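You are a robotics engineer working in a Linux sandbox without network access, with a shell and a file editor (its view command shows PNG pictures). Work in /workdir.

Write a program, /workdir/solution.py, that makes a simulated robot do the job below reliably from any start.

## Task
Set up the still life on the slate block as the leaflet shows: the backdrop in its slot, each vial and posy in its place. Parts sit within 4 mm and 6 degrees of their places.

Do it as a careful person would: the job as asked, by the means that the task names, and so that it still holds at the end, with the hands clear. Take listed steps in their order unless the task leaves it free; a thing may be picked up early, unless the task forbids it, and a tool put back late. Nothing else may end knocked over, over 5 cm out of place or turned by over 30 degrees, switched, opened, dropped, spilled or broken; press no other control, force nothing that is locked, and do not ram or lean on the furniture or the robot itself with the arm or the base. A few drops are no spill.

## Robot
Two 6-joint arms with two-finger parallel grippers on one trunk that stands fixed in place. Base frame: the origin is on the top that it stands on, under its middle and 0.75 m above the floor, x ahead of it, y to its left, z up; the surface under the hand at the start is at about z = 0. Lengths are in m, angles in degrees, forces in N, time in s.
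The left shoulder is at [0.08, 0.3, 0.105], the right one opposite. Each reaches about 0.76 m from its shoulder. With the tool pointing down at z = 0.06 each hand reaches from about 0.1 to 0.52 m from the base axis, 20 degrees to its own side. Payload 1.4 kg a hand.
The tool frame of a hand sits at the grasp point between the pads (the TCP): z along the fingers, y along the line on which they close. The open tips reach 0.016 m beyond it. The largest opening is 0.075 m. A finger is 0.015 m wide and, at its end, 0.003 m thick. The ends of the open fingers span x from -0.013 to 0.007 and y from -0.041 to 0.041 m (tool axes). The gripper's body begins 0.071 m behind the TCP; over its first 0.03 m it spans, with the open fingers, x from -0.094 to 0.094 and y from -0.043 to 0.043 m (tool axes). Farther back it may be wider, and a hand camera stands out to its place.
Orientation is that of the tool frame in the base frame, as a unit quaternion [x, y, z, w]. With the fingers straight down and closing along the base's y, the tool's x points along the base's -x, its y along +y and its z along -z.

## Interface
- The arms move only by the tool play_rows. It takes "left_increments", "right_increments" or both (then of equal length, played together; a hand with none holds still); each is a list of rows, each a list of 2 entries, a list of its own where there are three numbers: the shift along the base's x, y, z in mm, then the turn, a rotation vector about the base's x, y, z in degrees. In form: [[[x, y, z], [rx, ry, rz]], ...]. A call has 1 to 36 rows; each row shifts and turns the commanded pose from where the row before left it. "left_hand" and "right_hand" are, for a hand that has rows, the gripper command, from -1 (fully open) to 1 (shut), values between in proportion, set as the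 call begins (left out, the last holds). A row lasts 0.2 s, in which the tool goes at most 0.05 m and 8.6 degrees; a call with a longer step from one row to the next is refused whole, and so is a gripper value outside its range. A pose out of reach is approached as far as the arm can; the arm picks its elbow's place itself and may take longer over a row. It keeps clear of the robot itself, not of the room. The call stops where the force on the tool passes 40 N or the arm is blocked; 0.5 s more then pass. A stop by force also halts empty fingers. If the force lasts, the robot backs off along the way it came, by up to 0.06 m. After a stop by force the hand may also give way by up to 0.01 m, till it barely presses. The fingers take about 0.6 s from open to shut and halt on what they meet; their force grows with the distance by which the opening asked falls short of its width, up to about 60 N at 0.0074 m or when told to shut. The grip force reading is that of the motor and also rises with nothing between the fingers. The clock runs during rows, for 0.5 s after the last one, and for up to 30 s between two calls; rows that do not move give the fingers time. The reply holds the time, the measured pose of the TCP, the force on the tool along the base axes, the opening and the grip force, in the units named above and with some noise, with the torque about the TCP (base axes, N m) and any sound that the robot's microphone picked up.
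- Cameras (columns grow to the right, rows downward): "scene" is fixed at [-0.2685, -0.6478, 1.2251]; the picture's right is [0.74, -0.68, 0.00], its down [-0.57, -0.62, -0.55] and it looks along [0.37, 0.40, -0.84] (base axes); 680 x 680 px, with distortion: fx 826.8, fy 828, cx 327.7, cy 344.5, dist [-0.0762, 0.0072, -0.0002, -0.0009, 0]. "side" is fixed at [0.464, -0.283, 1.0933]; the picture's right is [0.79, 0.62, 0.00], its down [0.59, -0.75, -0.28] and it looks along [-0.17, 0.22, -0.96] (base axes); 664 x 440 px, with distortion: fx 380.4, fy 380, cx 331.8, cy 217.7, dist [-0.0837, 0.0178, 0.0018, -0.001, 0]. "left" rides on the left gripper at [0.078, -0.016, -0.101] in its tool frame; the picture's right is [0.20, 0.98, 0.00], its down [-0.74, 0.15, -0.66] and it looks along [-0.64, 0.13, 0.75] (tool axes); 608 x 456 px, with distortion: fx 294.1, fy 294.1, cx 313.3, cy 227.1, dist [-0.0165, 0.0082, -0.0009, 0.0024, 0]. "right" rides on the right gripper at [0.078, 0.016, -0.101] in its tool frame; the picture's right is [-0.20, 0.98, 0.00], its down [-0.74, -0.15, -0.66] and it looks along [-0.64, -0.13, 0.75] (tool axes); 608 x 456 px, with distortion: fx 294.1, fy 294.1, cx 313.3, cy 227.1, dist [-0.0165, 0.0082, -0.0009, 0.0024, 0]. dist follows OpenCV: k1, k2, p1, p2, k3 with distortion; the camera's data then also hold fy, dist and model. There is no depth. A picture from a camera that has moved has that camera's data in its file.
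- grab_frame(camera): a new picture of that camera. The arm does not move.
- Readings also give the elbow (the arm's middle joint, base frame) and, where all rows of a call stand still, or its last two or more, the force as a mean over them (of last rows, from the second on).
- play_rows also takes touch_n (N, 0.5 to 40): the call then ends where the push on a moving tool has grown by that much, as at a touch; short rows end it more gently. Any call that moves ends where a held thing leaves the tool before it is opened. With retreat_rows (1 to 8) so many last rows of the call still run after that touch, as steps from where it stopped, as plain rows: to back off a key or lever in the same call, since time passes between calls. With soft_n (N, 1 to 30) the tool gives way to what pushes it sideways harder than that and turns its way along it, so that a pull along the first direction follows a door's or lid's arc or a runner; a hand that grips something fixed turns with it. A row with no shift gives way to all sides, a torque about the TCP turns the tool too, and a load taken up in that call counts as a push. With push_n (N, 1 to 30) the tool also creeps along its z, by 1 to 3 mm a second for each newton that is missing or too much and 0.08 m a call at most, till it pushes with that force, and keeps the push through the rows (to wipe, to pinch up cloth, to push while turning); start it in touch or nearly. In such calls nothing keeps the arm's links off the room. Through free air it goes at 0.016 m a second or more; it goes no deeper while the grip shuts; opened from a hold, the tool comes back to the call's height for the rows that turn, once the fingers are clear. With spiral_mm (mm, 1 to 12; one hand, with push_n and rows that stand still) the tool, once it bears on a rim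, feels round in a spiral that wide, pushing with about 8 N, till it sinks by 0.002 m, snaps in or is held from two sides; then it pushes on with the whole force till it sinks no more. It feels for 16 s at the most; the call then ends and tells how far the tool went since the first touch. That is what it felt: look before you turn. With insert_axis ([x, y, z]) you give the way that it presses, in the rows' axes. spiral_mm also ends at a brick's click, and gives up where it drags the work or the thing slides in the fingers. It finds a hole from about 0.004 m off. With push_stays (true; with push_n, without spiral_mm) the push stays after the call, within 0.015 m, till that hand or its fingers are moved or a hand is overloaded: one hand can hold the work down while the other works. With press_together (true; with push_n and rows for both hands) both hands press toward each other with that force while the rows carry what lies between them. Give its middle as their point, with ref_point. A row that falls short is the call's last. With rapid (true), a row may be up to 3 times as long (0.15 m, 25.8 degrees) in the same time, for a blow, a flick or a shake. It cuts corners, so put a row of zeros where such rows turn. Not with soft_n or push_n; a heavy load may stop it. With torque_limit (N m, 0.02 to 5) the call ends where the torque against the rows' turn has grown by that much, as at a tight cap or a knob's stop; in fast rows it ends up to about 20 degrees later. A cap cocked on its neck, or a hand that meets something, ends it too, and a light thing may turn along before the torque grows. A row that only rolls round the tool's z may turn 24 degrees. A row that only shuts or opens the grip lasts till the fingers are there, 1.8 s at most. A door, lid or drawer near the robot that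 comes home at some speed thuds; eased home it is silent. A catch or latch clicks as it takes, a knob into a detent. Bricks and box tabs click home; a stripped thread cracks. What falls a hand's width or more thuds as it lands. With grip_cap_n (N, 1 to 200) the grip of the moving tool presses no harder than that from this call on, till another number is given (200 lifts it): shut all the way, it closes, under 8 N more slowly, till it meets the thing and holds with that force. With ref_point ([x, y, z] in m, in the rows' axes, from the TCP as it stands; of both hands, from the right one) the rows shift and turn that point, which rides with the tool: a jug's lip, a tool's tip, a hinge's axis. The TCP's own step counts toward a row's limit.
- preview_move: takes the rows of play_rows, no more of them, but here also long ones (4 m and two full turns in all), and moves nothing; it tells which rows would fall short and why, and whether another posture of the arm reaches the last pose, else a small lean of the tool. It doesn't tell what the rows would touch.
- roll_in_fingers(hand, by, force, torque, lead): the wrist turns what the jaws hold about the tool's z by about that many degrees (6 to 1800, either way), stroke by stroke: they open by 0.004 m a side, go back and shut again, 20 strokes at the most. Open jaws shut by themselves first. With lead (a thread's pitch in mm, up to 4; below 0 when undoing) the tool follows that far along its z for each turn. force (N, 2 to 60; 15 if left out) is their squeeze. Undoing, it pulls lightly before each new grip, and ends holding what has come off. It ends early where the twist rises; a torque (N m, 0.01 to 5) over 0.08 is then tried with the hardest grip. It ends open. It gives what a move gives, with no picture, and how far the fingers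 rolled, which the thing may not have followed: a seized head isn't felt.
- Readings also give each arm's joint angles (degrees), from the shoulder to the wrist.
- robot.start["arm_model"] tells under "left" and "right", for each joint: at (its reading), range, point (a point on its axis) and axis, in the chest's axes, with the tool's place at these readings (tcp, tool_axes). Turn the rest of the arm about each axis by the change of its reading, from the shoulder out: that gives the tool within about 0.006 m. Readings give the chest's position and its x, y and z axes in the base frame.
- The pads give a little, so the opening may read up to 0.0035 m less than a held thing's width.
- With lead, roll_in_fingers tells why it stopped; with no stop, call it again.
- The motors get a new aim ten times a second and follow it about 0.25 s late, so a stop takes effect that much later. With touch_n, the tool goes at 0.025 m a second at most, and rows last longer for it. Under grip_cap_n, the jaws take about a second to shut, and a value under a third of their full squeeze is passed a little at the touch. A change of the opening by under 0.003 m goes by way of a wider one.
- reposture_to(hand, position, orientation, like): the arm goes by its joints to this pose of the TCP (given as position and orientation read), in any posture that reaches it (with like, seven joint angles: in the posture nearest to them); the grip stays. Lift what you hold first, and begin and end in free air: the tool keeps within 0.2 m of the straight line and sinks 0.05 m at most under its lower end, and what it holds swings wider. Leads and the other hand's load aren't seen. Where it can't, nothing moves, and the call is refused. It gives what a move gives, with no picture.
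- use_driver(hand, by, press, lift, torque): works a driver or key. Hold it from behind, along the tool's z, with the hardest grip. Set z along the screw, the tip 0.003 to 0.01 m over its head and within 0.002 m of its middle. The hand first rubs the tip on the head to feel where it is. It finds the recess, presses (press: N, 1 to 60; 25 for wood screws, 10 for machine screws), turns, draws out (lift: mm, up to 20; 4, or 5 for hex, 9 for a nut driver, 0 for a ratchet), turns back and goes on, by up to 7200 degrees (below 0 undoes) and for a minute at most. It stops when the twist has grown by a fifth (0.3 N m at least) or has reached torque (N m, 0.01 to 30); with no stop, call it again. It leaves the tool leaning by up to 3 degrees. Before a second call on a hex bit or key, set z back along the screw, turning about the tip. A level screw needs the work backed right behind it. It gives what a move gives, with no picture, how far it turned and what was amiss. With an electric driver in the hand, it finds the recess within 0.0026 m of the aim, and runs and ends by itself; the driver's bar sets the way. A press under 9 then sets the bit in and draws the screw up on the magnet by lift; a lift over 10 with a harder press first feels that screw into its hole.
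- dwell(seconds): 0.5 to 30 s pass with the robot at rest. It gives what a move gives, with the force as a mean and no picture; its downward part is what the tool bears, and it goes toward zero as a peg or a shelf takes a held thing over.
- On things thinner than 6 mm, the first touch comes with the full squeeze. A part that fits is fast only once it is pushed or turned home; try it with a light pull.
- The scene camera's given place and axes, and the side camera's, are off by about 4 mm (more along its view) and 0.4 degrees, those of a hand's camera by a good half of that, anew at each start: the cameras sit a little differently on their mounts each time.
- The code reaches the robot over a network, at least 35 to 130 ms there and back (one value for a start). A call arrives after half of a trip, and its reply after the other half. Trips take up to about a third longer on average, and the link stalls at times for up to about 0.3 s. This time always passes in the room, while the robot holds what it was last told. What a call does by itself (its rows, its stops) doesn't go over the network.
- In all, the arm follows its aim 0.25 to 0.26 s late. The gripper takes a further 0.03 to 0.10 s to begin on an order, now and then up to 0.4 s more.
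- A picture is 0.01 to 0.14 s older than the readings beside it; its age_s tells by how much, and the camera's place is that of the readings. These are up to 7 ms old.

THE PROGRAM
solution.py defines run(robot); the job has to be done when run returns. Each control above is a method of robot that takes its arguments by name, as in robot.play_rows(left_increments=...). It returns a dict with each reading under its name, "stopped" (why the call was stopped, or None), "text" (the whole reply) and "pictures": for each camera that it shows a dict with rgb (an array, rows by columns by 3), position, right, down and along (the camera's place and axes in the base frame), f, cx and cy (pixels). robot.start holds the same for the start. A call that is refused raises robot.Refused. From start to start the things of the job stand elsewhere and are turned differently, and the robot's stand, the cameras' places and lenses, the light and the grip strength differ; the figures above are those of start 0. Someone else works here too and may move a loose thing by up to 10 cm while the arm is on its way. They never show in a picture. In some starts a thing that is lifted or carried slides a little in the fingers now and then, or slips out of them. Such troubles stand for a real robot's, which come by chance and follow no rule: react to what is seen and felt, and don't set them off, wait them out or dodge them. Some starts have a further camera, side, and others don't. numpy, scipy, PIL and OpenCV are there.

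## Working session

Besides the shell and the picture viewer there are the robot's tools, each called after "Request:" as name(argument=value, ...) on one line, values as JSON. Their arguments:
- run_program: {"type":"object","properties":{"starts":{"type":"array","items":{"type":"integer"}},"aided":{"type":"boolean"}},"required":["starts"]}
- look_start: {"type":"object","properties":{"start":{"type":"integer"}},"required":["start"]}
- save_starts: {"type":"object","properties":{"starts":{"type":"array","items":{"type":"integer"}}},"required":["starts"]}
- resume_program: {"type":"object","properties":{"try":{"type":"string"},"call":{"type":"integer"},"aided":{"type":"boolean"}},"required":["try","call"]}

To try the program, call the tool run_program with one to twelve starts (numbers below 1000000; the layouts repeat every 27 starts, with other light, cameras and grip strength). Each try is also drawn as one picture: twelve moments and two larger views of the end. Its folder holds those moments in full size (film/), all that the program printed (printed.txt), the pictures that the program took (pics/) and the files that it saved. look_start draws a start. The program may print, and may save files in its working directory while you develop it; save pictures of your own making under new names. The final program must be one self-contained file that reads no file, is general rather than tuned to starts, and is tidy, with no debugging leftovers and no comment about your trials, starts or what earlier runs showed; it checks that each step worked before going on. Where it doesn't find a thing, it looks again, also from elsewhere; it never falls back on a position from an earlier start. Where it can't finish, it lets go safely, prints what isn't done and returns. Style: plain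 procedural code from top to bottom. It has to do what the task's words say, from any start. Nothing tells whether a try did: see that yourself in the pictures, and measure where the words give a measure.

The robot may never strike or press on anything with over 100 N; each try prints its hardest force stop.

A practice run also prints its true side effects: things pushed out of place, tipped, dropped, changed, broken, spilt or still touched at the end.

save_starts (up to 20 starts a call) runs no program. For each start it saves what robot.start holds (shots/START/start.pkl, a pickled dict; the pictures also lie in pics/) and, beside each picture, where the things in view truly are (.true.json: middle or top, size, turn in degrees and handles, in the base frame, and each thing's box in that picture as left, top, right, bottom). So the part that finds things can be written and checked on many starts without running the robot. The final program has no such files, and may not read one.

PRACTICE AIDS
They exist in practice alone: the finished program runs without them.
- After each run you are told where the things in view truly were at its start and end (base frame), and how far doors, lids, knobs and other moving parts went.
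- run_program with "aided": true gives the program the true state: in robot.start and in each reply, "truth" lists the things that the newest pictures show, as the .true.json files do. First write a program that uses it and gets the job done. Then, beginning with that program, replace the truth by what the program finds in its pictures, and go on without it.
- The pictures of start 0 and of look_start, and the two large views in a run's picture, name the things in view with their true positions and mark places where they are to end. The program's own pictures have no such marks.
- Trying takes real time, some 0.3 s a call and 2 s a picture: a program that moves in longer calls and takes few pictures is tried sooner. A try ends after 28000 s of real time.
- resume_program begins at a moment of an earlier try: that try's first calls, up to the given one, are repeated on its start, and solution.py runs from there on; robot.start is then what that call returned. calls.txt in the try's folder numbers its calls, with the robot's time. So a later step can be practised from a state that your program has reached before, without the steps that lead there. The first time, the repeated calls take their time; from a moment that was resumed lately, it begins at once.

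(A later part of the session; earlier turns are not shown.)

```bash
cd /workdir && cat src/f_move.py
```

```text
from e_plan import *
# ---------------------------------------------------------------- moving

# Per joint: how far friction holds it back, how that and its sag grow with each N m of weight, and its N m a radian.
STICTION = np.radians([0.45, 0.43, 0.3, 0.6, 0.62, 0.63])
STICTION_UNDER_LOAD = np.radians([0, 0.095, 0.105, 0.25, 0.8, 0])
SAG = np.radians([0, 0.023, 0.027, 0.08, 0.55, 0])
MOST_DROOP = np.radians([0.4, 0.6, 0.6, 1.5, 1.5, 1.5])
STIFFNESS = np.array([80, 80, 80, 10, 10, 10.0])
SWAY = np.array([1, 1, -1, 1, 1, 1])
LINK_MASS = ((0, 0, 0, 0), (1.47, 0, 0, 0.13), (0.98, 0.12, 0, 0.054), (0.47, 0.06, 0, 0.054), (0.4, 0, 0, 0), (0.7, 0.075, 0, -0.005))
OUT_OF_REACH = "out of reach"
HELD_WIDTH = {"board": (0.0009, 0.005), "vial": (0.0155, 0.022), "posy": (0.002, 0.014)}


def check(condition, trouble):
    if not condition:
        raise RuntimeError(trouble)


def weight_torques(hand, q):
    rotations, points, _ = chain(hand, q)
    weights = [(mass, points[k] + rotations[k] @ centre) for k, (mass, *centre) in enumerate(LINK_MASS)]
    moments = np.array([sum(mass * (centre - points[k]) for mass, centre in weights[k:]) for k in range(6)])
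    return 9.81 * (np.cross(UP, moments) * [rotations[k][:, JOINT_AXIS[k]] for k in range(6)]).sum(1)


def joint_error(hand, q, trend, values):
    """How far the joints are from their readings: offset, play after the last motion, sag, and play under the weight."""
    torque = weight_torques(hand, q)
    return values[..., 0:6] + values[..., 6:12] * trend + values[..., 12:18] * torque + values[..., 18:24] * np.tanh(torque / 0.06)


def aim_for(job, hand, q, trend=0):
    """What to ask of the motors for a posture, and how far friction would hold each joint back from it."""
    torque = weight_torques(hand, q)
    return (q - joint_error(hand, q, trend, arm_values(job, hand)) - SAG * torque + job["droop"][hand],
            STICTION + STICTION_UNDER_LOAD * abs(torque))


def motor_angles(hand, pose):
    return joints_for(hand, STAND[hand] @ pose)[0]


def motor_pose(hand, angles):
    return inverse(STAND[hand]) @ tool_pose(hand, angles)


def arm_values(job, hand):
    return job["value"][job["index"][hand]]


def tool_of(job, hand):
    return tool_pose(hand, job["q"][hand])


def take_readings(job, reply):
    job["reply"] = reply
    for hand in HANDS:
        job["read"][hand] = frame(Rotation.from_quat(reply[hand + "_orientation"]).as_matrix(), reply[hand + "_position"])
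        angles = motor_angles(hand, job["read"][hand])
        job["q"][hand] = angles + joint_error(hand, angles, job["trend"][hand], arm_values(job, hand))
        job["width"][hand] = reply[hand + "_width"]


def send(job, hand, aims, **options):
    """Plays the rows that lead the commanded pose through these poses; tells why they were stopped, if so."""
    rows, before = [], job["aim"][hand]
    for aim in aims:
        shift, spin = 1000 * (aim - before)[:3, 3], np.degrees(turn_vector(aim[:3, :3] @ before[:3, :3].T))
        count = int(max(np.linalg.norm(shift) / 48, np.linalg.norm(spin) / 8.4)) + 1
        shift, spin = (shift / count).round(1), (spin / count).round(2)
        rows += [[shift, spin]] * count
        before = frame(turn(np.radians(count * spin)) @ before[:3, :3], before[:3, 3] + 0.001 * count * shift)
    job["aim"][hand] = before
    for chunk in np.array_split(np.array(rows), -(-len(rows) // 36)):
        take_readings(job, job["robot"].play_rows(**{hand + "_increments": chunk.tolist()}, **options))
        if job["reply"]["stopped"] or OUT_OF_REACH in job["reply"]["text"]:
            job["aim"][hand] = job["read"][hand]
            return job["reply"]["stopped"] or OUT_OF_REACH
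    return None


def follow(job, hand, postures, **options):
    """Goes through postures, one a row, aiming ahead by what the joints' friction holds back."""
    aims, before, trend = [], job["q"][hand], job["trend"][hand]
    for q in postures:
        trend, before = np.clip(trend + (q - before) / 0.004, -1, 1), q
        angles, stiction = aim_for(job, hand, q, trend)
        aims.append(angles + 0.9 * stiction * trend)
    job["trend"][hand] = trend
    return send(job, hand, motor_pose(hand, aims + [aims[-1], angles]), **options)


def paced(hand, way, step):
    """Postures along a way, about a step of the tool apart, easing in and out."""
    line = np.vstack([between(a, b, 0.003) for a, b in zip(way, way[1:])])
    moves = six_of(inverse(tool_pose(hand, line[:-1])) @ tool_pose(hand, line[1:]))
    length = np.r_[0, np.cumsum(np.max([np.linalg.norm(moves[:, :3], axis=1), 0.33 * np.linalg.norm(moves[:, 3:], axis=1),
                                        0.25 * abs(np.diff(line, axis=0)).max(1)], 0) + 1e-9)]
    count = int(length[-1] / step) + 3
    steps = np.minimum(np.minimum(np.arange(count) + 1.0, count - 0.4 - np.arange(count)), 2.5)
    return np.array([np.interp(np.cumsum(steps) / steps.sum() * length[-1], length, angles) for angles in line.T]).T


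def clear_way(job, hand, goal, berth):
    """Postures, one a row, that bring the arm with its load to a goal, as far from everything as can be found."""
    name, grip = job["held"].get(hand, (None, None))
    ends, bulk = np.array([job["q"][hand], goal]), (job["width"][hand], load_of(name, grip) if name else NO_LOAD)
    spare = clearance(hand, ends, body_solids(hand, job["q"][OTHER[hand]], berth), *bulk).min() - 0.025
    for berth, margin in ((np.clip(berth + spare, 0, berth), 0.028), (0, 0.022), (0, 0.012), (0, 0.012)):
        way = find_way(hand, *ends, obstacles_for(job, hand, [name], berth), *bulk, margin)
        if way is not None:
            break
    check(way is not None, f"the {hand} arm has no clear way")
    return paced(hand, way, 0.03 if name else 0.04)


def travel(job, hand, goal):
    """Brings the arm to a posture; where the robot won't go so near itself, it goes back and farther round."""
    start = job["q"][hand]
    job["droop"][hand] *= abs(goal - start).max() < 0.5
    for berth in (0.035, 0.08):
        stopped = follow(job, hand, clear_way(job, hand, goal, berth))
        carry_along(job, hand)
        if not stopped or abs(job["q"][hand] - goal).max() < 0.06:
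            return
        check(stopped == OUT_OF_REACH, f"the {hand} arm was stopped: {stopped}")
        follow(job, hand, clear_way(job, hand, start, 0))
        carry_along(job, hand)
    check(False, f"the {hand} arm can't get past the robot's body")


def try_travel(job, hand, goal):
    """Travels where that is only of use, not needed; tells whether it got there."""
    try:
        travel(job, hand, goal)
    except RuntimeError:
        log("no travel", traceback.format_exc()[-200:])  # DEV
        return False
    return True


def blend(a, b, count):
    share = np.arange(1, count + 1)[:, None] / count
    return frame(turn(share * turn_vector(b[:3, :3] @ a[:3, :3].T)) @ a[:3, :3], a[:3, 3] + share * (b - a)[:3, 3])


def glide(job, hand, pose, step=0.008, **options):
    """Moves the tool straight to a pose."""
    now = tool_of(job, hand)
    move = six_of(inverse(now) @ pose)
    count = int(max(np.linalg.norm(move[:3]), 0.2 * np.linalg.norm(move[3:])) / step) + 1
    stopped = follow(job, hand, joints_for(hand, blend(now, pose, count))[0], **options)
    carry_along(job, hand)
    return stopped


def settle(job, hand, pose, tolerance=0.0015, sway=1.4, point=(0, 0, 0)):
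    """Frees the joints from their friction by a fading sway about the pose, until a point of the tool rests there."""
    q = joints_for(hand, pose)[0]
    job["trend"][hand] = np.zeros(6)
    for gain in (0.6, 0.5, 0.4, 0.3):
        angles, stiction = aim_for(job, hand, q)
        sizes = np.arange(sway, 0.3, -0.15)
        sizes = np.r_[np.repeat(sizes * (-1) ** np.arange(len(sizes))[::-1], 2), 0]
        send(job, hand, motor_pose(hand, angles + np.outer(sizes, SWAY * stiction)))
        carry_along(job, hand)
        job["droop"][hand] = np.clip(job["droop"][hand] + gain * (q - job["q"][hand]), -MOST_DROOP, MOST_DROOP)
        tool, sway = tool_of(job, hand), min(sway, 1.2)
        miss = np.r_[(apply(tool, point) - apply(pose, point)) * [1, 1, 0.5], 0.08 * six_of(inverse(pose) @ tool)[3:]]
        if np.linalg.norm(miss) < tolerance or force_on(job, hand) > 7:
            break


def bear(job, hand, poses, points, forces, sway=0.9):
    """Leads the tool through poses, swaying against the joints' friction, while it presses with forces at points."""
    q = joints_for(hand, poses)[0]
    rotations, origins, _ = chain(hand, q)
    torques = np.stack([(np.cross(rotation[:, :, axis], points - origin) * forces).sum(1)
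                        for rotation, origin, axis in zip(rotations, origins, JOINT_AXIS)], 1)
    sizes = sway * np.resize([1, 1, -1, -1], len(q)) * np.minimum(np.arange(len(q))[::-1] / 3, 1)
    job["trend"][hand] = np.zeros(6)
    angles, stiction = aim_for(job, hand, q[-1])
    send(job, hand, motor_pose(hand, angles + q - q[-1] + torques / STIFFNESS + np.outer(sizes, SWAY * stiction)))
    carry_along(job, hand)


def force_on(job, hand):
    return np.linalg.norm(job["reply"][hand + "_contact_force"])


def holding(job, hand):
    least, most = HELD_WIDTH[kind_of(job["held"][hand][0])]
    return least < job["width"][hand] < most


def carry_along(job, hand):
    if hand in job["held"]:
        name, grip = job["held"][hand]
        job["world"][name] = tool_of(job, hand) @ inverse(grip)
        job["spots"].pop(name, None)
        check(holding(job, hand), f"the {hand} hand has no hold of the {title_of(name)}")


def set_fingers(job, hand, width, rows=2, **options):
    send(job, hand, [job["aim"][hand]] * rows, **{hand + "_hand": float(np.clip(1 - width / 0.0375, -1, 1))}, **options)
    return job["width"][hand]


def park(job, hand):
    if abs(job["q"][hand] - PARKED[hand]).max() > 0.1:
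        travel(job, hand, PARKED[hand])


def lift_clear(job, hand, table):
    """Raises a hand straight up and off a near wall, leaning it only as far as the wrist needs, and draws it in."""
    way, start = [job["q"][hand]], tool_of(job, hand)
    if clearance(hand, way[0], solids("table", table)[:1], job["width"][hand])[0] < 0.03:
        start = shifted(start, -0.02 * table[:3, 1])
    leans = turn(np.outer(np.arange(0, 1.2, 0.02), about(2, way[0][0]) @ [0, -1, 0])) @ start[:3, :3]
    for z in np.arange(start[2, 3] + 0.01, 0.32, 0.02):
        q, room = joints_for(hand, frame(leans, np.r_[start[:2, 3], z]))
        if room.max() > 0.02:
            way.append(q[np.argmax(room > 0.02)])
    check(not follow(job, hand, paced(hand, way + [np.r_[way[-1][0], LOOKOUT[1:]]], 0.03)), f"the {hand} arm can't rise")
```

```bash
cd /workdir && cat src/d_see.py
```

```text
from c_room import *
# ---------------------------------------------------------------- what the pictures show

# Colour classes as (hue, half range, least saturation), and contrasts as weights on log red, green and blue.
HUES = {"blue": (221, 20, 0.3), "green": (108, 28, 0.33), "orange": (19, 8, 0.55), "teal": (172, 20, 0.35),
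        "pink": (346, 13, 0.42), "yellow": (42, 9, 0.66), "straw": (36, 12, 0.44), "wood": (31, 7, 0.44)}
CONTRASTS = {"dark": (-1, -1, -1), "light": (1.4, 1.4, 1.4), "pale": (-8, 0, 8), "warm": (3.3, 0, -3.3),
             "paper": (-1, 0, 5), "bluer": (-3.3, 0, 3.3), "greener": (-6, 6, 0), "redder": (5, -5, 0),
             "any": (-8, 0, 8)}
EDGE_DOUBT = {"block": 0.15, "board": 0.4, "vial": 0.25, "posy": 0.45}
GLASS = {"blue": "bluer", "green": "greener", "orange": "redder"}
FINGER_HULL = 0.001 * np.array([(3, 0, 16), (-3, 0, 16), (3, 3, 16), (-3, 3, 16), (4, 0, -60), (4, 24, -42),
                                (4, 24, -85), (-60, 0, -40), (-92, 0, -50), (-92, 24, -85)])
RECENT_MAPS = {}


def feature(rgb, key):
    """A colour class (0 to 1) or a contrast (about 1 across a clear edge) of colours (n, m, 3)."""
    if key in CONTRASTS:
        return np.log(rgb + 12) @ np.array(CONTRASTS[key], np.float32)
    hue, spread, least = HUES[key]
    hsv = cv2.cvtColor(rgb.astype(np.float32) / 255, cv2.COLOR_RGB2HSV)
    return (np.clip((spread - abs((hsv[..., 0] - hue + 180) % 360 - 180)) / 4 + 0.5, 0, 1)
            * np.clip((hsv[..., 1] - least) / 0.12 + 0.5, 0, 1) * np.clip(hsv[..., 2] / 0.08 - 1, 0, 1))


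def smoothed(view):
    return cv2.GaussianBlur(view["rgb"].astype(np.float32), (0, 0), 0.7)


def feature_map(view, key):
    tag = view["number"], key
    RECENT_MAPS[tag] = RECENT_MAPS.pop(tag) if tag in RECENT_MAPS else feature(smoothed(view), key)
    if len(RECENT_MAPS) > 36:
        del RECENT_MAPS[next(iter(RECENT_MAPS))]
    return RECENT_MAPS[tag]


def corners(x, y, z):
    return np.array([(a, b, c) for a in x for b in y for c in z], float)


def mask_robot(view, joints, widths, mount):
    """Marks the pixels that the robot does not cover."""
    hidden = np.zeros(view["rgb"].shape[:2], np.uint8)
    balls = [np.c_[np.linspace(a, b, count), np.full(count, radius)] for a, b, radius, count in (
        ((0, 0, 0.02), (0, 0, 0.06), 0.05, 2), ((-0.01, 0, 0.11), (-0.161, 0, 0.544), 0.018, 30),
        ((-0.161, 0, 0.544), (-0.161, 0, 0.7), 0.02, 8), ((-0.113, -0.025, 0.669), (-0.113, 0.025, 0.669), 0.05, 2))]
    for hand in HANDS:
        if hand == view["name"]:
            half = widths[hand] / 2
            finger = FINGER_HULL + [0, half, 0]
            for hull in (finger, finger * [1, -1, 1], corners((-0.09, 0.004), (-0.043, 0.043), (-0.1, -0.066)),
                         corners((-0.02, 0.004), (-half, 0.04 - half), (-0.07, -0.058))):
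                outline = pixels(view, apply(inverse(mount), hull)).astype(np.int32)
                cv2.fillConvexPoly(hidden, cv2.convexHull(outline), 1)
        else:
            centres, radii, _, points = arm_balls(hand, joints[hand][None], widths[hand], np.zeros((0, 4)))
            balls += [np.c_[centres[0], radii], np.c_[np.linspace(points[1][0], points[2][0], 9), np.full(9, 0.042)],
                      [np.r_[FOOT[hand] + [0, 0, 0.05], 0.05]]]
    balls = np.vstack(balls)
    local = apply(inverse(view["pose"]), balls[:, :3])
    for uv, point, radius in zip(pixels(view, local), local, balls[:, 3]):
        if point[2] > 0.5 * np.linalg.norm(point):
            size = view["f"][0] * (radius + 0.006) * np.linalg.norm(point) / point[2] ** 2
            cv2.circle(hidden, (int(uv[0]), int(uv[1])), int(size), 1, -1)
    hidden[[0, -1]], hidden[:, [0, -1]] = 1, 1
    view["free"] = 1 - cv2.dilate(hidden, np.ones((5, 5), np.uint8))


# An outline is a list of strokes: points, outward normals, tangents, how deep the inside is, and its feature.

def stroke(a, b, normal, count, key, depth=1.0):
    share = (np.arange(count)[:, None] + 0.5) / count
    return (np.array(a) * (1 - share) + np.array(b) * share, np.tile(np.array(normal, float), (count, 1)),
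            np.tile(unit(np.subtract(b, a)), (count, 1)), depth, key)


def ring(centre, radius, count, key):
    angle = np.arange(count) * 2 * np.pi / count
    normal = np.c_[np.cos(angle), np.sin(angle), 0 * angle]
    return centre + radius * normal, normal, np.cross(UP, normal), radius, key


def rectangle(centre, u, v, counts, key):
    centre, u, v = np.array(centre), np.array(u), np.array(v)
    return [stroke(centre + s * b - a, centre + s * b + a, s * unit(b), count, key, np.linalg.norm(b))
            for a, b, count in ((u, v, counts[0]), (v, u, counts[1])) for s in (-1, 1)]


def flanks(radius, low, high, count, key):
    """Both sides of a round thing that is seen from along -y."""
    return [stroke((s * radius, 0, low), (s * radius, 0, high), (s, 0, 0), count, key, radius) for s in (-1, 1)]


def cap(z, way, key, half=0.003, count=1, y=0.0):
    return stroke((-half, y, z), (half, y, z), (0, 0, way), count, key)


def hole_rings(count):
    return [ring(np.array([k * HOLE_PITCH, HOLE_Y, BLOCK_TOP]), HOLE_RADIUS, count, "dark") for k in (-1, 0, 1)]


def rough_outline(name):
    kind = kind_of(name)
    if kind == "vial":
        return flanks(0.009, 0.003, VIAL_HEIGHT[name] - 0.006, 4, name) + [
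            cap(-0.002, -1, name), cap(VIAL_HEIGHT[name], 1, name)]
    if kind == "posy":
        return flanks(0.017, 0.15, 0.195, 4, name) + flanks(0.005, 0.0, 0.12, 6, "straw") + [
            cap(0, -1, "straw"), cap(0.2, 1, name, 0.008, 2)]
    if kind == "block":
        return (rectangle((0, 0, BLOCK_TOP), (BLOCK_HALF[0], 0, 0), (0, BLOCK_HALF[1], 0), (5, 2), "pale") + hole_rings(4)
                + rectangle((0, SLOT_Y, BLOCK_TOP), (SLOT_HALF[0], 0, 0), (0, SLOT_HALF[1], 0), (5, 1), "dark")[:1])
    if kind == "board":
        return rectangle((0, 0, BOARD_HEIGHT / 2), (BOARD_HALF, 0, 0), (0, 0, BOARD_HEIGHT / 2), (6, 6), "pale")[1:] + [
            stroke((s * 0.05, 0, 0), (s * 0.09, 0, 0), (0, 0, -1), 1, "pale") for s in (-1, 1)] + [
            stroke((-0.04, s * 0.032, 0.003), (0.04, s * 0.032, 0.003), (0, s * 0.8, -0.6), 3, "wood") for s in (-1, 1)]
    if kind == "leaflet":
        return rectangle((0, -0.023, 0.1325), (0.21, 0, 0), (0, 0.0735, 0.1325), (8, 6), "paper")
    if kind == "table":
        return rectangle((0, 0, 0), (TABLE_HALF[0] - 0.008, 0, 0), (0, TABLE_HALF[1] - 0.008, 0), (18, 10), "light")
    return rectangle((0, 0, 0.012), (0.013, 0, 0), (0, 0.1, 0), (1, 6), "wood")


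def facing(poses, eye):
    """The turn about a round thing's own axis that has it seen from along -y."""
    local = np.einsum("...ij,...i->...j", poses[..., :3, :3], eye - poses[..., :3, 3])
    return about(2, np.arctan2(local[..., 0], -local[..., 1]))


def fine_outline(name, pose, view):
    eye = view["pose"][:3, 3]
    local = apply(inverse(pose), eye)
    pixel = np.linalg.norm(local) / view["f"][0]
    strokes = []
    if name == "block":
        slot = max(SLOT_HALF[1], 1.1 * pixel / max(unit(local[1:])[1], 0.3))
        strokes = hole_rings(24) + rectangle((0, SLOT_Y, BLOCK_TOP), (SLOT_HALF[0], 0, 0), (0, slot, 0), (24, 2), "dark")
        for points, normal, tangent, depth, _ in rectangle(
                (0, 0, BLOCK_TOP), (BLOCK_HALF[0], 0, 0), (0, BLOCK_HALF[1], 0), (24, 12), ""):
            side_seen = unit(local - points.mean(0)) @ normal[0]
            if side_seen < -0.01:
                strokes.append((points, normal, tangent, depth, "dark"))
            elif side_seen > 0.5 * np.linalg.norm(local):
                strokes += [(points, normal, tangent, depth, "any"), (points * [1, 1, 0], 0 * normal - UP, tangent, depth, "dark")]
        return strokes
    if name == "board":
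        near = np.array([0, np.sign(local[1]) * BOARD_THICK / 2, 0])
        for points, normal, tangent, depth, key in rectangle(
                (0, 0, BOARD_HEIGHT / 2), (BOARD_HALF, 0, 0), (0, 0, BOARD_HEIGHT / 2), (40, 40), "any"):
            rim_seen = unit(local - points.mean(0)) @ normal[0]
            if rim_seen * BOARD_THICK > 1.5 * pixel and pose[2, :3] @ normal[0] > 0.7:
                strokes += [(points - near, normal, tangent, depth, "light"), (points + near, normal, tangent, depth, "dark")]
            else:
                strokes.append((points - near * np.sign(rim_seen), normal, tangent, depth, key))
        return strokes
    if name in VIALS:
        top = np.array([0, 0, VIAL_HEIGHT[name]])
        steep = unit(local - top)[2]
        for points, normal, tangent, depth, key in (ring(top, BORE_RADIUS, 24, "dark"), ring(top, VIAL_RADIUS, 24, "light")):
            wide = (VIAL_RADIUS - BORE_RADIUS) * steep > 2.5 * pixel * np.hypot(normal[:, 1], steep * normal[:, 0]) + 0.0005
            strokes.append((points[wide], normal[wide], tangent[wide], depth, key))
        round_parts = [(VIAL_RADIUS, 0.004, top[2] - 0.004, 16, GLASS[name])]
        points, normal, tangent, depth, key = ring(np.zeros(3), VIAL_RADIUS, 24, GLASS[name])
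        front = normal[:, 1] * np.sign(local[2]) < -0.45
        strokes.append((points[front], normal[front] - UP, tangent[front], depth, key))
    else:
        round_parts = [(0.005, 0.018, 0.09, 20, "warm"), (0.0058, 0.007, 0.014, 3, "warm"), (0.0058, 0.094, 0.115, 8, "warm")]
        steep = unit(local)[2]
        strokes.append(cap(0, -1, "warm", 0.003, 5, -0.004 * np.sign(steep)))
    away = np.hypot(local[0], local[1])
    for radius, low, high, count, key in round_parts:
        if name in POSIES and name in view["gripped"]:  # the fingers squeeze a posy thin along its whole length
            radius *= np.hypot(local[0] * min(view["gripped"][name] / 0.012, 1), local[1]) / (away + 1e-9)
        if away > 3 * radius:
            strokes += [(points * [np.sqrt(1 - (radius / away) ** 2), 1, 1] - [0, radius ** 2 / away, 0], *rest)
                        for points, *rest in flanks(radius, low, high, count, key)]
    spin = facing(pose, eye).T
    return [(points @ spin, normal @ spin, tangent @ spin, depth, key) for points, normal, tangent, depth, key in strokes]


def match(views, name, poses, gap):
    """How well each pose's outline parts the thing's colour from its surroundings, and how much of it is in view."""
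    strokes = rough_outline(name)
    count = sum(len(s[0]) for s in strokes)
    total, seen = np.zeros(len(poses)), np.zeros(len(poses))
    for view in views:
        rotation = poses[:, :3, :3]
        if name in COLUMN:
            rotation = rotation @ facing(poses, view["pose"][:3, 3])
        rotation = (np.swapaxes(rotation, 1, 2) @ view["pose"][:3, :3]).astype(np.float32)
        origin = apply(inverse(view["pose"]), poses[:, None, :3, 3]).astype(np.float32)
        for points, normal, _, depth, key in strokes:
            probes = np.vstack([points - normal * min(gap, depth), points + normal * gap]).astype(np.float32)
            uv = pixels(view, probes @ rotation + origin).reshape(len(poses), 2, -1, 2)
            value, free = sample(feature_map(view, key), uv), sample(view["free"], uv)
            free = free[:, 0] * free[:, 1]
            total += (np.clip(value[:, 0] - value[:, 1], -0.5, 1) * free).sum(1)
            seen += free.sum(1)
    return total / (seen + 0.6 * count), seen / count


def search(views, name, poses, spread, hinge=np.eye(4), gap=0.012):
    """The pose that matches best, starting from these and varying them about the hinge in ever finer steps."""
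    score = np.concatenate([match(views, name, poses[k:k + 4000], gap)[0] for k in range(0, len(poses), 4000)])
    for keep in (60, 20, 6, 2, 1):
        poses = poses[np.argsort(-score)[:keep]]
        steps = RANDOM.uniform(-1, 1, (max(60, 600 // len(poses)), 6)) @ spread.T
        steps[0] = 0
        trials = poses[:, None] @ (hinge @ nudge(steps) @ inverse(hinge))
        gap, spread = max(0.7 * gap, 0.004), 0.55 * spread
        score = match(views, name, trials.reshape(-1, 4, 4), gap)[0].reshape(len(poses), -1)
        poses, score = trials[np.arange(len(poses)), score.argmax(1)], score.max(1)
    return poses[0], score[0]


def level_poses(places, yaws, z=0.0):
    places = np.c_[places[:, :2], np.full(len(places), z)]
    return frame(about(2, np.radians(yaws))[None], places[:, None]).reshape(-1, 4, 4)


def grid(x, y, step):
    return np.stack(np.meshgrid(np.arange(*x, step), np.arange(*y, step), [0.0]), -1).reshape(-1, 3)


def coloured_places(views, key, table, z, count):
    """The spots at this height over the table that most look like the colour."""
    places = apply(table, grid((-0.59, 0.59), (-0.39, 0.39), 0.006)) + z * UP
    total, seen = 0.0, 0.5
    for view in views:
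        uv = project(view, places)
        free = sample(view["free"], uv)
        total, seen = total + sample(feature_map(view, key), uv) * free, seen + free
    return places[np.argsort(-total / seen)[:count]]


def find_table(views):
    poses = level_poses(grid((0.0, 0.5), (-0.4, 0.4), 0.02), np.arange(-150, -29, 2.5))
    feet = np.einsum("nij,nki->nkj", poses[:, :2, :2], np.array([[0.06, 0.3], [0.06, -0.3], [0, 0]]) - poses[:, None, :2, 3])
    poses = poses[(abs(feet) < TABLE_HALF).all((1, 2))]
    return search(views, "table", poses, np.diag([0.015, 0.015, 0, 0, 0, 0.025]), gap=0.025)


def find_anywhere(views, name, table):
    """The best match for a thing as it stands or lies anywhere on the table."""
    if name == "leaflet":
        poses = table @ level_poses(grid((-0.45, 0.45), (-0.1, 0.33), 0.02), np.arange(-30, 31, 5))
        return search(views, name, poses, np.diag([0.015, 0.015, 0, 0, 0, 0.06]), gap=0.025)
    if name == "block":
        places = apply(table, grid((-0.55, 0.55), (-0.35, 0.35), 0.012)) + BLOCK_TOP * UP
        total, seen = 0.0, 0.5
        for view in views:
            uv = project(view, places)
            free = sample(view["free"], uv) > 0
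            slate = sample(feature_map(view, "pale"), uv) + 0.3 * sample(feature_map(view, "dark"), uv)
            if free.any():
                total, seen = total + np.clip(slate - np.median(slate[free]), 0, 1.5) * free, seen + free
        places = places[np.argsort(-total / seen)[:900]]
        return search(views, name, level_poses(places, np.arange(0, 360, 8)), np.diag([0.008, 0.008, 0, 0, 0, 0.08]))
    if name == "board":
        places = coloured_places(views, "wood", table, 0.015, 700)
        places = np.unique(np.round((places[:, None] + grid((-0.03, 0.04), (-0.03, 0.04), 0.01)).reshape(-1, 3) / 0.012), axis=0)
        return search(views, name, level_poses(places * 0.012, np.arange(0, 180, 7.5), 0.006), np.diag([0.008, 0.008, 0, 0.01, 0, 0.08]), gap=0.015)
    if name == "rest":
        poses = level_poses(coloured_places(views, "wood", table, 0.014, 600), np.arange(0, 180, 5))
        return search(views, name, poses, np.diag([0.005, 0.008, 0, 0, 0, 0.05]))
    if name in VIALS:
        poses = level_poses(coloured_places(views, name, table, VIAL_HEIGHT[name] / 2, 400), [0])
        return search(views, name, poses, np.diag([0.005, 0.005, 0, 0, 0, 0]))
    poses = lying(level_poses(coloured_places(views, name, table, 0.022, 120), np.arange(0, 360, 3)), 0.02, 0.175)
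    return search(views, name, poses, np.diag([0, 0.005, 0.008, 0.04, 0, 0]), frame(position=(0, 0, 0.12)))


def find_fallen(views, name, table):
    """The best matches for a vial (either way round) or a posy that lies on the bare table."""
    if name in POSIES:
        poses = level_poses(coloured_places(views, name, table, 0.022, 120), np.arange(0, 360, 3))
        poses = lying(poses, POSY_RESTING + 0.07 * POSY_SLOPE, 0.175, POSY_SLOPE)
        return [search(views, name, poses, np.diag([0, 0.005, 0.008, 0.04, 0, 0]), frame(position=0.12 * UP))[0]]
    half = VIAL_HEIGHT[name] / 2
    poses = lying(level_poses(coloured_places(views, name, table, VIAL_RADIUS, 150), np.arange(0, 180, 10)), VIAL_RADIUS, half)
    pose = search(views, name, poses, np.diag([0, 0.005, 0.005, 0.1, 0, 0]), frame(position=half * UP))[0]
    return [pose, pose @ frame(about(0, np.pi), 2 * half * UP)]


def in_sight(eye, points, blockers):
    """Which points no obstacle hides from the eye."""
    clear = np.ones(np.broadcast_shapes(np.shape(eye), np.shape(points))[:-1], bool)
    for rotation, centre, half, rounding, _ in blockers:
        start, way = (eye - centre) @ rotation, (points - eye) @ rotation + 1e-12
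        a, b = (-half - rounding - 0.002 - start) / way, (half + rounding + 0.002 - start) / way
        enter, leave = np.minimum(a, b).max(-1), np.maximum(a, b).min(-1)
        clear &= (enter > leave) | (enter > 0.995) | (leave < 0)
    return clear


def trace(view, to_camera, strokes, reach):
    """For each point of an outline, the nearest fitting edge in the picture: its pixel, its normal, seen, found."""
    points, normal, tangent = (np.vstack([s[k] for s in strokes]) for k in range(3))
    weights = np.vstack([np.tile(CONTRASTS[s[4]], (len(s[0]), 1)) for s in strokes])
    uv = pixels(view, apply(to_camera, points))
    along = unit(pixels(view, apply(to_camera, points + 1e-4 * tangent)) - uv)
    across = np.c_[-along[:, 1], along[:, 0]]
    across *= np.where(((pixels(view, apply(to_camera, points + 1e-4 * normal)) - uv) * across).sum(1) < 0, -1, 1)[:, None]
    steps = np.arange(-reach - 1.5, reach + 1.6, 0.5)
    line = uv[:, None] + across[:, None] * steps[:, None]
    rgb = sample(smoothed(view), [line + k * along[:, None] for k in (-1, 0, 1)]).mean(0)
    slope = np.linalg.norm(rgb[:, 2:] - rgb[:, :-2], axis=2)
    before, here, after = slope[:, 1:-3], slope[:, 2:-2], slope[:, 3:-1]
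    tone = np.einsum("nsc,nc->ns", np.log(rgb + 12), weights)
    contrast = np.clip(tone[:, :-6] - tone[:, 6:], 0.4 * np.concatenate([[s[4] == "any"] * len(s[0]) for s in strokes])[:, None], 1)
    merit = ((here >= before) & (here > after) & (here > 5) & (contrast > 0.15)) * contrast * np.minimum(here / 14, 1)
    merit = merit * np.exp(-(steps[3:-3] / reach) ** 2)
    pick = (np.arange(len(uv)), merit.argmax(1))
    offset = steps[3:-3][pick[1]] + 0.25 * (before - after)[pick] / np.minimum((before - 2 * here + after)[pick], -1e-6)
    seen = sample(view["free"], line).min(1) > 0
    return points, uv + across * offset[:, None], across, seen, seen & (merit[pick] > 0)


def fit(view, name, pose, spread, blockers, start):
    """Fits a thing's outline to the edges in a view, within the spread about its expected pose; each stroke may be a little off."""
    x, prior = six_of(inverse(pose) @ start), np.linalg.inv(spread)
    to_camera = inverse(view["pose"]) @ pose
    for reach in (6, 3, 2, 2):
        now = pose @ nudge(x)
        strokes = fine_outline(name, now, view)
        points, uv, across, seen, found = trace(view, to_camera @ nudge(x), strokes, reach)
        seen &= in_sight(view["pose"][:3, 3], apply(now, points), blockers)
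        member = np.repeat(np.eye(len(strokes)), [len(s[0]) for s in strokes], 0)
        points, uv, across, member = (values[found & seen] for values in (points, uv, across, member))
        varied = to_camera @ nudge(x + 1e-6 * np.eye(7, 6))
        misses = ((pixels(view, points @ np.swapaxes(varied[:, :3, :3], 1, 2) + varied[:, None, :3, 3]) - uv) * across).sum(-1)
        miss, slopes = misses[6], (misses[:6] - misses[6]).T / 1e-6
        for softness in (0.6, 0.4, 0.3, 0.25, 0.25):
            shared = member * (6 / (1 + (miss / (softness * reach)) ** 2))[:, None]
            weight = np.diag(shared.sum(1)) - shared / (shared.sum(0) + EDGE_DOUBT[kind_of(name)] ** -2) @ shared.T
            information = slopes.T @ weight @ slopes
            step = np.linalg.solve(information + prior, slopes.T @ weight @ miss + prior @ x)
            x, miss = x - step, miss - slopes @ step
    hits, own = int((abs(miss) < 0.7 + EDGE_DOUBT[kind_of(name)]).sum()), block_diag(turn(x[3:]), turn(x[3:] / 2))
    return {"pose": pose @ nudge(x), "hits": hits, "visible": int(seen.sum()), "share": hits / max(seen.sum(), 1),
            "information": own.T @ information @ own,
            "rest": own.T @ np.linalg.solve(information + 0.1 * prior, slopes.T @ weight @ miss)}
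```

```bash
cd /workdir; cat an.py; cat tmp/d.sh; ls runs | tail -12; df -h . | tail -1; nproc; free -g | head -2
```

```text
import sys,os,glob; sys.path[:0]=['/workdir']
from tools import load,true_world,perr,mont,read_joints,NAMES
import re as _re
for _f in sorted(glob.glob('/workdir/src/[a-z]_*.py')): exec(compile(_re.sub(r'^from [a-z]_\w+ import \*','',open(_f).read(),flags=_re.M),_f,'exec'))
exec(open('/workdir/dev.py').read())
os.makedirs('/workdir/tmp/dry',exist_ok=True); os.chdir('/workdir/tmp/dry')
def calls(run):
    out=[]
    with open('/workdir/runs/%s/calls.pkl'%run,'rb') as f:
        while True:
            try: out.append(pickle.load(f))
            except EOFError: return out
def getjob(run,tag='end'): return restore(None,sorted(glob.glob('/workdir/runs/%s/job_*%s*.pkl'%(run,tag)))[-1])
def img(v): return np.ascontiguousarray(cv2.imread(v['dir']+'/'+v['file'])[...,::-1])
def overlay(v,name,pose,size=300,text=''):
    S=fine_outline(name,pose,v); P=np.vstack([s[0] for s in S]); uv=project(v,apply(pose,P)); im=img(v)
    ok=(uv>0).all(1)&(uv<im.shape[1::-1]).all(1)
    if not ok.any(): return np.zeros((size,size,3),np.uint8)
    c=(uv[ok].min(0)+uv[ok].max(0))/2; r=max((uv[ok].max(0)-uv[ok].min(0)).max()*.6,15); k=size/2/r
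    A=np.array([[k,0,size/2-k*c[0]],[0,k,size/2-k*c[1]]]); out=cv2.warpAffine(im,A,(size,size),flags=cv2.INTER_CUBIC)
    if 'rgb' not in v: revive(v)
    _,e,_,seen,found=trace(v,inverse(v['pose'])@pose,S,2)
    for p,q,s,f in zip(uv[ok],e[ok],seen[ok],found[ok]):
        col=(0,0,255) if not s else (0,255,0) if f and np.linalg.norm(p-q)<.9 else (255,0,0)
        cv2.circle(out,tuple(np.round((A@np.r_[p,1])*8).astype(int).tolist()),8,col,-1,cv2.LINE_AA,3)
    cv2.putText(out,text,(2,12),0,.42,(255,255,0),1); return out
awk -v a=$2 -v b=$3 '{n=substr($1,2)+0} n>=a&&n<=b' /workdir/runs/$1/dev.txt | grep -v "bystander\|saved\|inspect" | grep -E "${4:-.}" | sed 's/ cpu[0-9]*//; s/  */ /g' | cut -c1-${5:-230}
013_start14
013_start2
013_start4
013_start6
013_start9
014_start0
014_start1
014_start11
014_start14
014_start26
014_start4
014_start6
/dev/vda        252G  6.3G   75G   8% /
2
               total        used        free      shared  buff/cache   available
Mem:               3           0           2           0           0           3
```

```bash
cd /workdir && sh tmp/d.sh 014_start4 0 9999 'PLAN|TROUBLE|FOUND|END|REVIEW|STRAI|OFFER' 200 | head -70
```

```text
[59 151s] PLAN board 0.013 left (30,210,30) None
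[113 251s] OFFER board 1 (4, 9) -1.0 [-6.9 -2.5 0.9] [-8.7 -2.6 -3.4] [-12.1 0.6 -12.2] [-12.5 -0.1 -18.2] [ 0.9 -1.8 -8.7] true off [ 0.9 -0.2 13. ] tilt 0
[129 275s] REVIEW board 4 [-0.4 -1.8 0.4] true [-0.2 -2.2 0. ] tilt 1
[129 275s] STRAIGHTEN board 0.022 right (-60,210,70)
[147 304s] REVIEW board 3 [-0. 0. 0.1] true [-0.4 0.1 0. ] tilt 0
[147 304s] STRAIGHTEN board 0.022 right (30,210,30)
[170 336s] REVIEW board 2 [ 0. 0.1 -0. ] true [-0.4 0.1 0. ] tilt 0
[170 336s] STRAIGHTEN board 0.022 right (0,210,50)
[191 364s] REVIEW board 2 [-0.3 -0. -0.1] true [-0.4 0.1 0. ] tilt 0
[191 364s] PLAN blue 0.017 right (-1,57,60) None
[220 421s] OFFER blue 1 (8, 0) 1.0 [-0.6 -0.3 3.5] [-0.4 -2.1 -2.9] [ 0.5 -2.7 -8.1] [ -0.3 -1.5 -13.8] true off [ 0.2 -0.4 9. ] tilt 0
[237 442s] REVIEW blue 4 [-0.3 -0.1 -0.2] true [ 0.2 -0.4 0. ] tilt 0
[237 442s] PLAN green 0.01 right (-3,38,0) [ 0.35 -0.47 0. ]
[269 496s] PLAN green 0.01 right (-2,46,-45) None
[298 552s] OFFER green 1 (8, 0) 1.0 [0.3 0.1 4.4] [-1.9 2.2 -1.6] [ 0.2 -0.4 -7.2] [ 0.2 -0.5 -12.4] true off [-0. 0.3 10. ] tilt 1
[321 565s] TROUBLE not found: block ['recover']
[338 586s] TROUBLE not found: block ['recover']
[355 608s] TROUBLE not found: block ['recover']
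[372 629s] TROUBLE not found: block ['recover']
[389 650s] TROUBLE not found: block ['recover']
[406 672s] TROUBLE not found: block ['recover']
[423 694s] TROUBLE not found: block ['recover']
[440 716s] TROUBLE not found: block ['recover']
[457 738s] TROUBLE not found: block ['recover']
[474 760s] TROUBLE not found: block ['recover']
[491 806s] END ('board', '[-0.4 0.1 0. ] tilt 0') ('blue', '[ 0.2 -0.4 0. ] tilt 0') ('orange', '[ 41.6 217.4 -8. ] tilt 0') ('green', '[-325.1 -41.7 -8. ] tilt 0') ('yellow', '[ -98.7 -231.1 -96. ] t
```

```bash
cd /workdir && sh tmp/d.sh 014_start6 0 9999 'PLAN|TROUBLE|FOUND|END|REVIEW|STRAI|OFFER' 200 | tail -50; cat tmp/ev.py; ls runs/014_start4 | head -30
```

```text
[204 435s] REVIEW board 3 [1.7 1.9 8.6] true [0.8 1.8 0. ] tilt 1
[204 435s] STRAIGHTEN board 0.021 right (-30,210,40)
[219 460s] TROUBLE the board jams on its way in ['work_on', 'straighten', 'lower']
[227 472s] PLAN board 0.014 right held None
[245 512s] OFFER board 1 (4, 9) -1.0 [-7.4 -1.7 2.8] [-8.6 -2.2 -0.3] [-12.5 0.1 -7.5] [-14.6 -3.5 -12. ] [ -0. 0.5 -12.8] true off [ 0.3 -0.4 9. ] tilt 0
[261 534s] REVIEW board 4 [-0.9 -4.3 0.6] true [-0.6 -4.8 0. ] tilt 2
[261 534s] STRAIGHTEN board 0.015 right (0,190,30)
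[283 576s] REVIEW board 3 [-0.6 -4.9 -0.3] true [ 0.2 -5.4 0. ] tilt 3
[283 576s] STRAIGHTEN board 0.021 right (30,210,40)
[302 610s] REVIEW board 3 [-0.5 1.6 0.5] true [0.8 1.8 0. ] tilt 1
[302 610s] PLAN blue 0.019 right (-2,61,-30) None
[332 675s] OFFER blue 1 (8, 0) -1.0 [-1.7 -0.3 4. ] [-1.1 -0.6 -1. ] [ 1.2 -0.7 -6. ] [ 0.5 0. -12.6] true off [ 0.9 -0.8 9. ] tilt 1
[345 688s] REVIEW blue 2 [-0.1 -0.2 -1.4] true [ 0.1 -0.2 0. ] tilt 0
[345 688s] PLAN green 0.008 right (-2,46,-45) None
[377 763s] OFFER green 1 (8, 0) 1.0 [-1.3 0.4 4.9] [-0.9 -2.3 -2.7] [-0.4 -1.9 -8.7] [ -0. -1.4 -18.5] true off [ 1. -0.7 5. ] tilt 1
[390 776s] REVIEW green 2 [-0.5 0.6 -1.6] true [ 0.2 -0. -0. ] tilt 0
[390 776s] PLAN orange 0.016 right (-1,73,60) None
[422 852s] OFFER orange 1 (8, 0) 1.0 [ 0.2 -0.4 4.2] [-0.8 2.8 -1.6] [-0. -1. -6.] [ -0.7 -0.5 -13.7] true off [-0.1 -1.2 10. ] tilt 1
[436 872s] OFFER orange 1 (8, 0) -1.0 [-1.5 1.4 4.8] [ 1.1 -1.6 -1.2] [ 0.9 -0.3 -6.5] [ 1.1 -0.1 -12.5] true off [ 1.1 0.3 10. ] tilt 1
[453 893s] REVIEW orange 3 [ 0. -0.3 0.1] true [ 0.5 -0.4 0. ] tilt 0
[457 893s] REVIEW board 3 [0. 2.1 2. ] true [0. 2.4 0. ] tilt 1
[457 893s] PLAN pink 0.011 right (-5,75,125) [ 0.36 -0.42 0.01]
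[472 926s] TROUBLE the right hand has no hold of the pink posy ['work_on', 'bring', 'reach_and_grip', 'carry_along']
[486 938s] FOUND pink [ 482.88 -311.8 20. ] [ 0.96 -0.29 0. ] true err [0.4 1.1 0. ] tilt 90.0/90
[486 938s] PLAN pink 0.007 right (0,104,125) [ 0.27 -0.13 0.01]
[523 1002s] PLAN pink 0.01 right (-6,104,82) None
[551 1071s] OFFER pink 1 (4, 0) 1.0 [-0.9 -1.1 6.3] [-0.3 -1.2 -2.6] [ 0.1 -2.7 -5.6] [ -2.8 0.6 -10.1] true off [14.9 8.6 43. ] tilt 9
[568 1092s] REVIEW pink 5 [ 2.4 1.3 -0. ] true [3.6 1. 2. ] tilt 3
[568 1092s] PLAN teal 0.002 right (0,60,125) [ 0.28 -0.1 0.01]
[609 1167s] PLAN teal 0.013 right (-5,99,125) [0.2 0. 0.01]
[645 1229s] PLAN teal 0.012 right (6,106,-68) None
[676 1297s] OFFER teal 1 (4, 0) 1.0 [ 0.2 -0.9 5.7] [ 1. 2.1 -1.6] [ 1.4 -0.9 -6. ] [-0.9 3.8 -8.1] true off [ 0. -2.6 84. ] tilt 2
[692 1323s] REVIEW teal 0 [ 0.3 -0.2 -0. ] true [-0.1 1.4 2. ] tilt 0
[692 1323s] TROUBLE the teal posy isn't seen in its place ['work_on', 'bring', 'set_in', 'lower', 'review']
[697 1325s] TROUBLE no longer seen where it was: block ['recover', 'look_for_lost', 'glance']
[702 1329s] FOUND teal [ 976.15 -210.79 4.18] [-0.74 0.67 0.09] true err [ 515.2 -231. -104.9] tilt 85.1/0
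[708 1341s] FOUND block [ 338.22 -288.11 -0. ] [0. 0. 1.] true err [ 0. -0. 15.] tilt 0.0/0
[708 1341s] PLAN yellow 0.011 right (-5,75,125) [ 0.4 -0.4 0.01]
[760 1434s] FOUND teal [ 382.78 -440.51 19.78] [0.33 0.95 0. ] true err [ 38. -69.4 -98. ] tilt 89.9/0
[760 1434s] PLAN teal 0.011 right (-5,75,125) [ 0.42 -0.07 0.01]
[765 1447s] TROUBLE no longer seen where it was: teal posy ['work_on', 'bring', 'reach_and_grip', 'approach', 'glance']
[770 1450s] FOUND teal [274.95 488.68 4.48] [ 0.67 -0.74 0.09] true err [ 390.1 599.1 -104.5] tilt 85.1/0
[771 1455s] TROUBLE no grip brings the teal posy to its place ['work_on', 'bring']
[772 1462s] TROUBLE no grip brings the teal posy to its place ['work_on', 'bring']
[773 1469s] TROUBLE no grip brings the teal posy to its place ['work_on', 'bring']
[774 1476s] TROUBLE no grip brings the teal posy to its place ['work_on', 'bring']
[775 1483s] TROUBLE no grip brings the teal posy to its place ['work_on', 'bring']
[776 1490s] TROUBLE no grip brings the teal posy to its place ['work_on', 'bring']
[777 1498s] TROUBLE no grip brings the teal posy to its place ['work_on', 'bring']
[777 1498s] END ('board', '[-1. 4.2 0. ] tilt 2') ('blue', '[-0.5 -0.3 0. ] tilt 0') ('orange', '[-0.6 0.5 0. ] tilt 0') ('green', '[-0.4 -0.1 -0. ] tilt 0') ('yellow', '[ -30.6 -171.5 -101. ] tilt 85
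# when did resting things move (truth), and troubles
exec(open('/workdir/an.py').read())
for d in sorted(sum((glob.glob('/workdir/runs/%s'%a) for a in sys.argv[1:]),[])):
    if not os.path.exists(d+'/calls.pkl'): continue
    L=[];last=None
    for k,kind,kw,o in calls(os.path.basename(d)):
        for t in o.get('truth') or []:
            if t['name']=='slate block':
                x=np.array((*t['centre'][:2],t['yaw']/1000))*1000
                if last is not None and abs(x-last).max()>1.5: L.append((k,(x-last).round().tolist()))
                if last is None or abs(x-last).max()>1.5: last=x
    print(d[14:],'block moves',L)
calls.pkl
calls.txt
dev.txt
film
film.png
job_059_cal.pkl
job_104_board.pkl
job_215_blue.pkl
job_293_green.pkl
job_302_trouble.pkl
job_321_trouble.pkl
job_338_trouble.pkl
job_355_trouble.pkl
job_372_trouble.pkl
job_389_trouble.pkl
job_406_trouble.pkl
job_423_trouble.pkl
job_440_trouble.pkl
job_457_trouble.pkl
job_474_trouble.pkl
job_491_end.pkl
pics
printed.txt
sight.txt
solution.py
v
```

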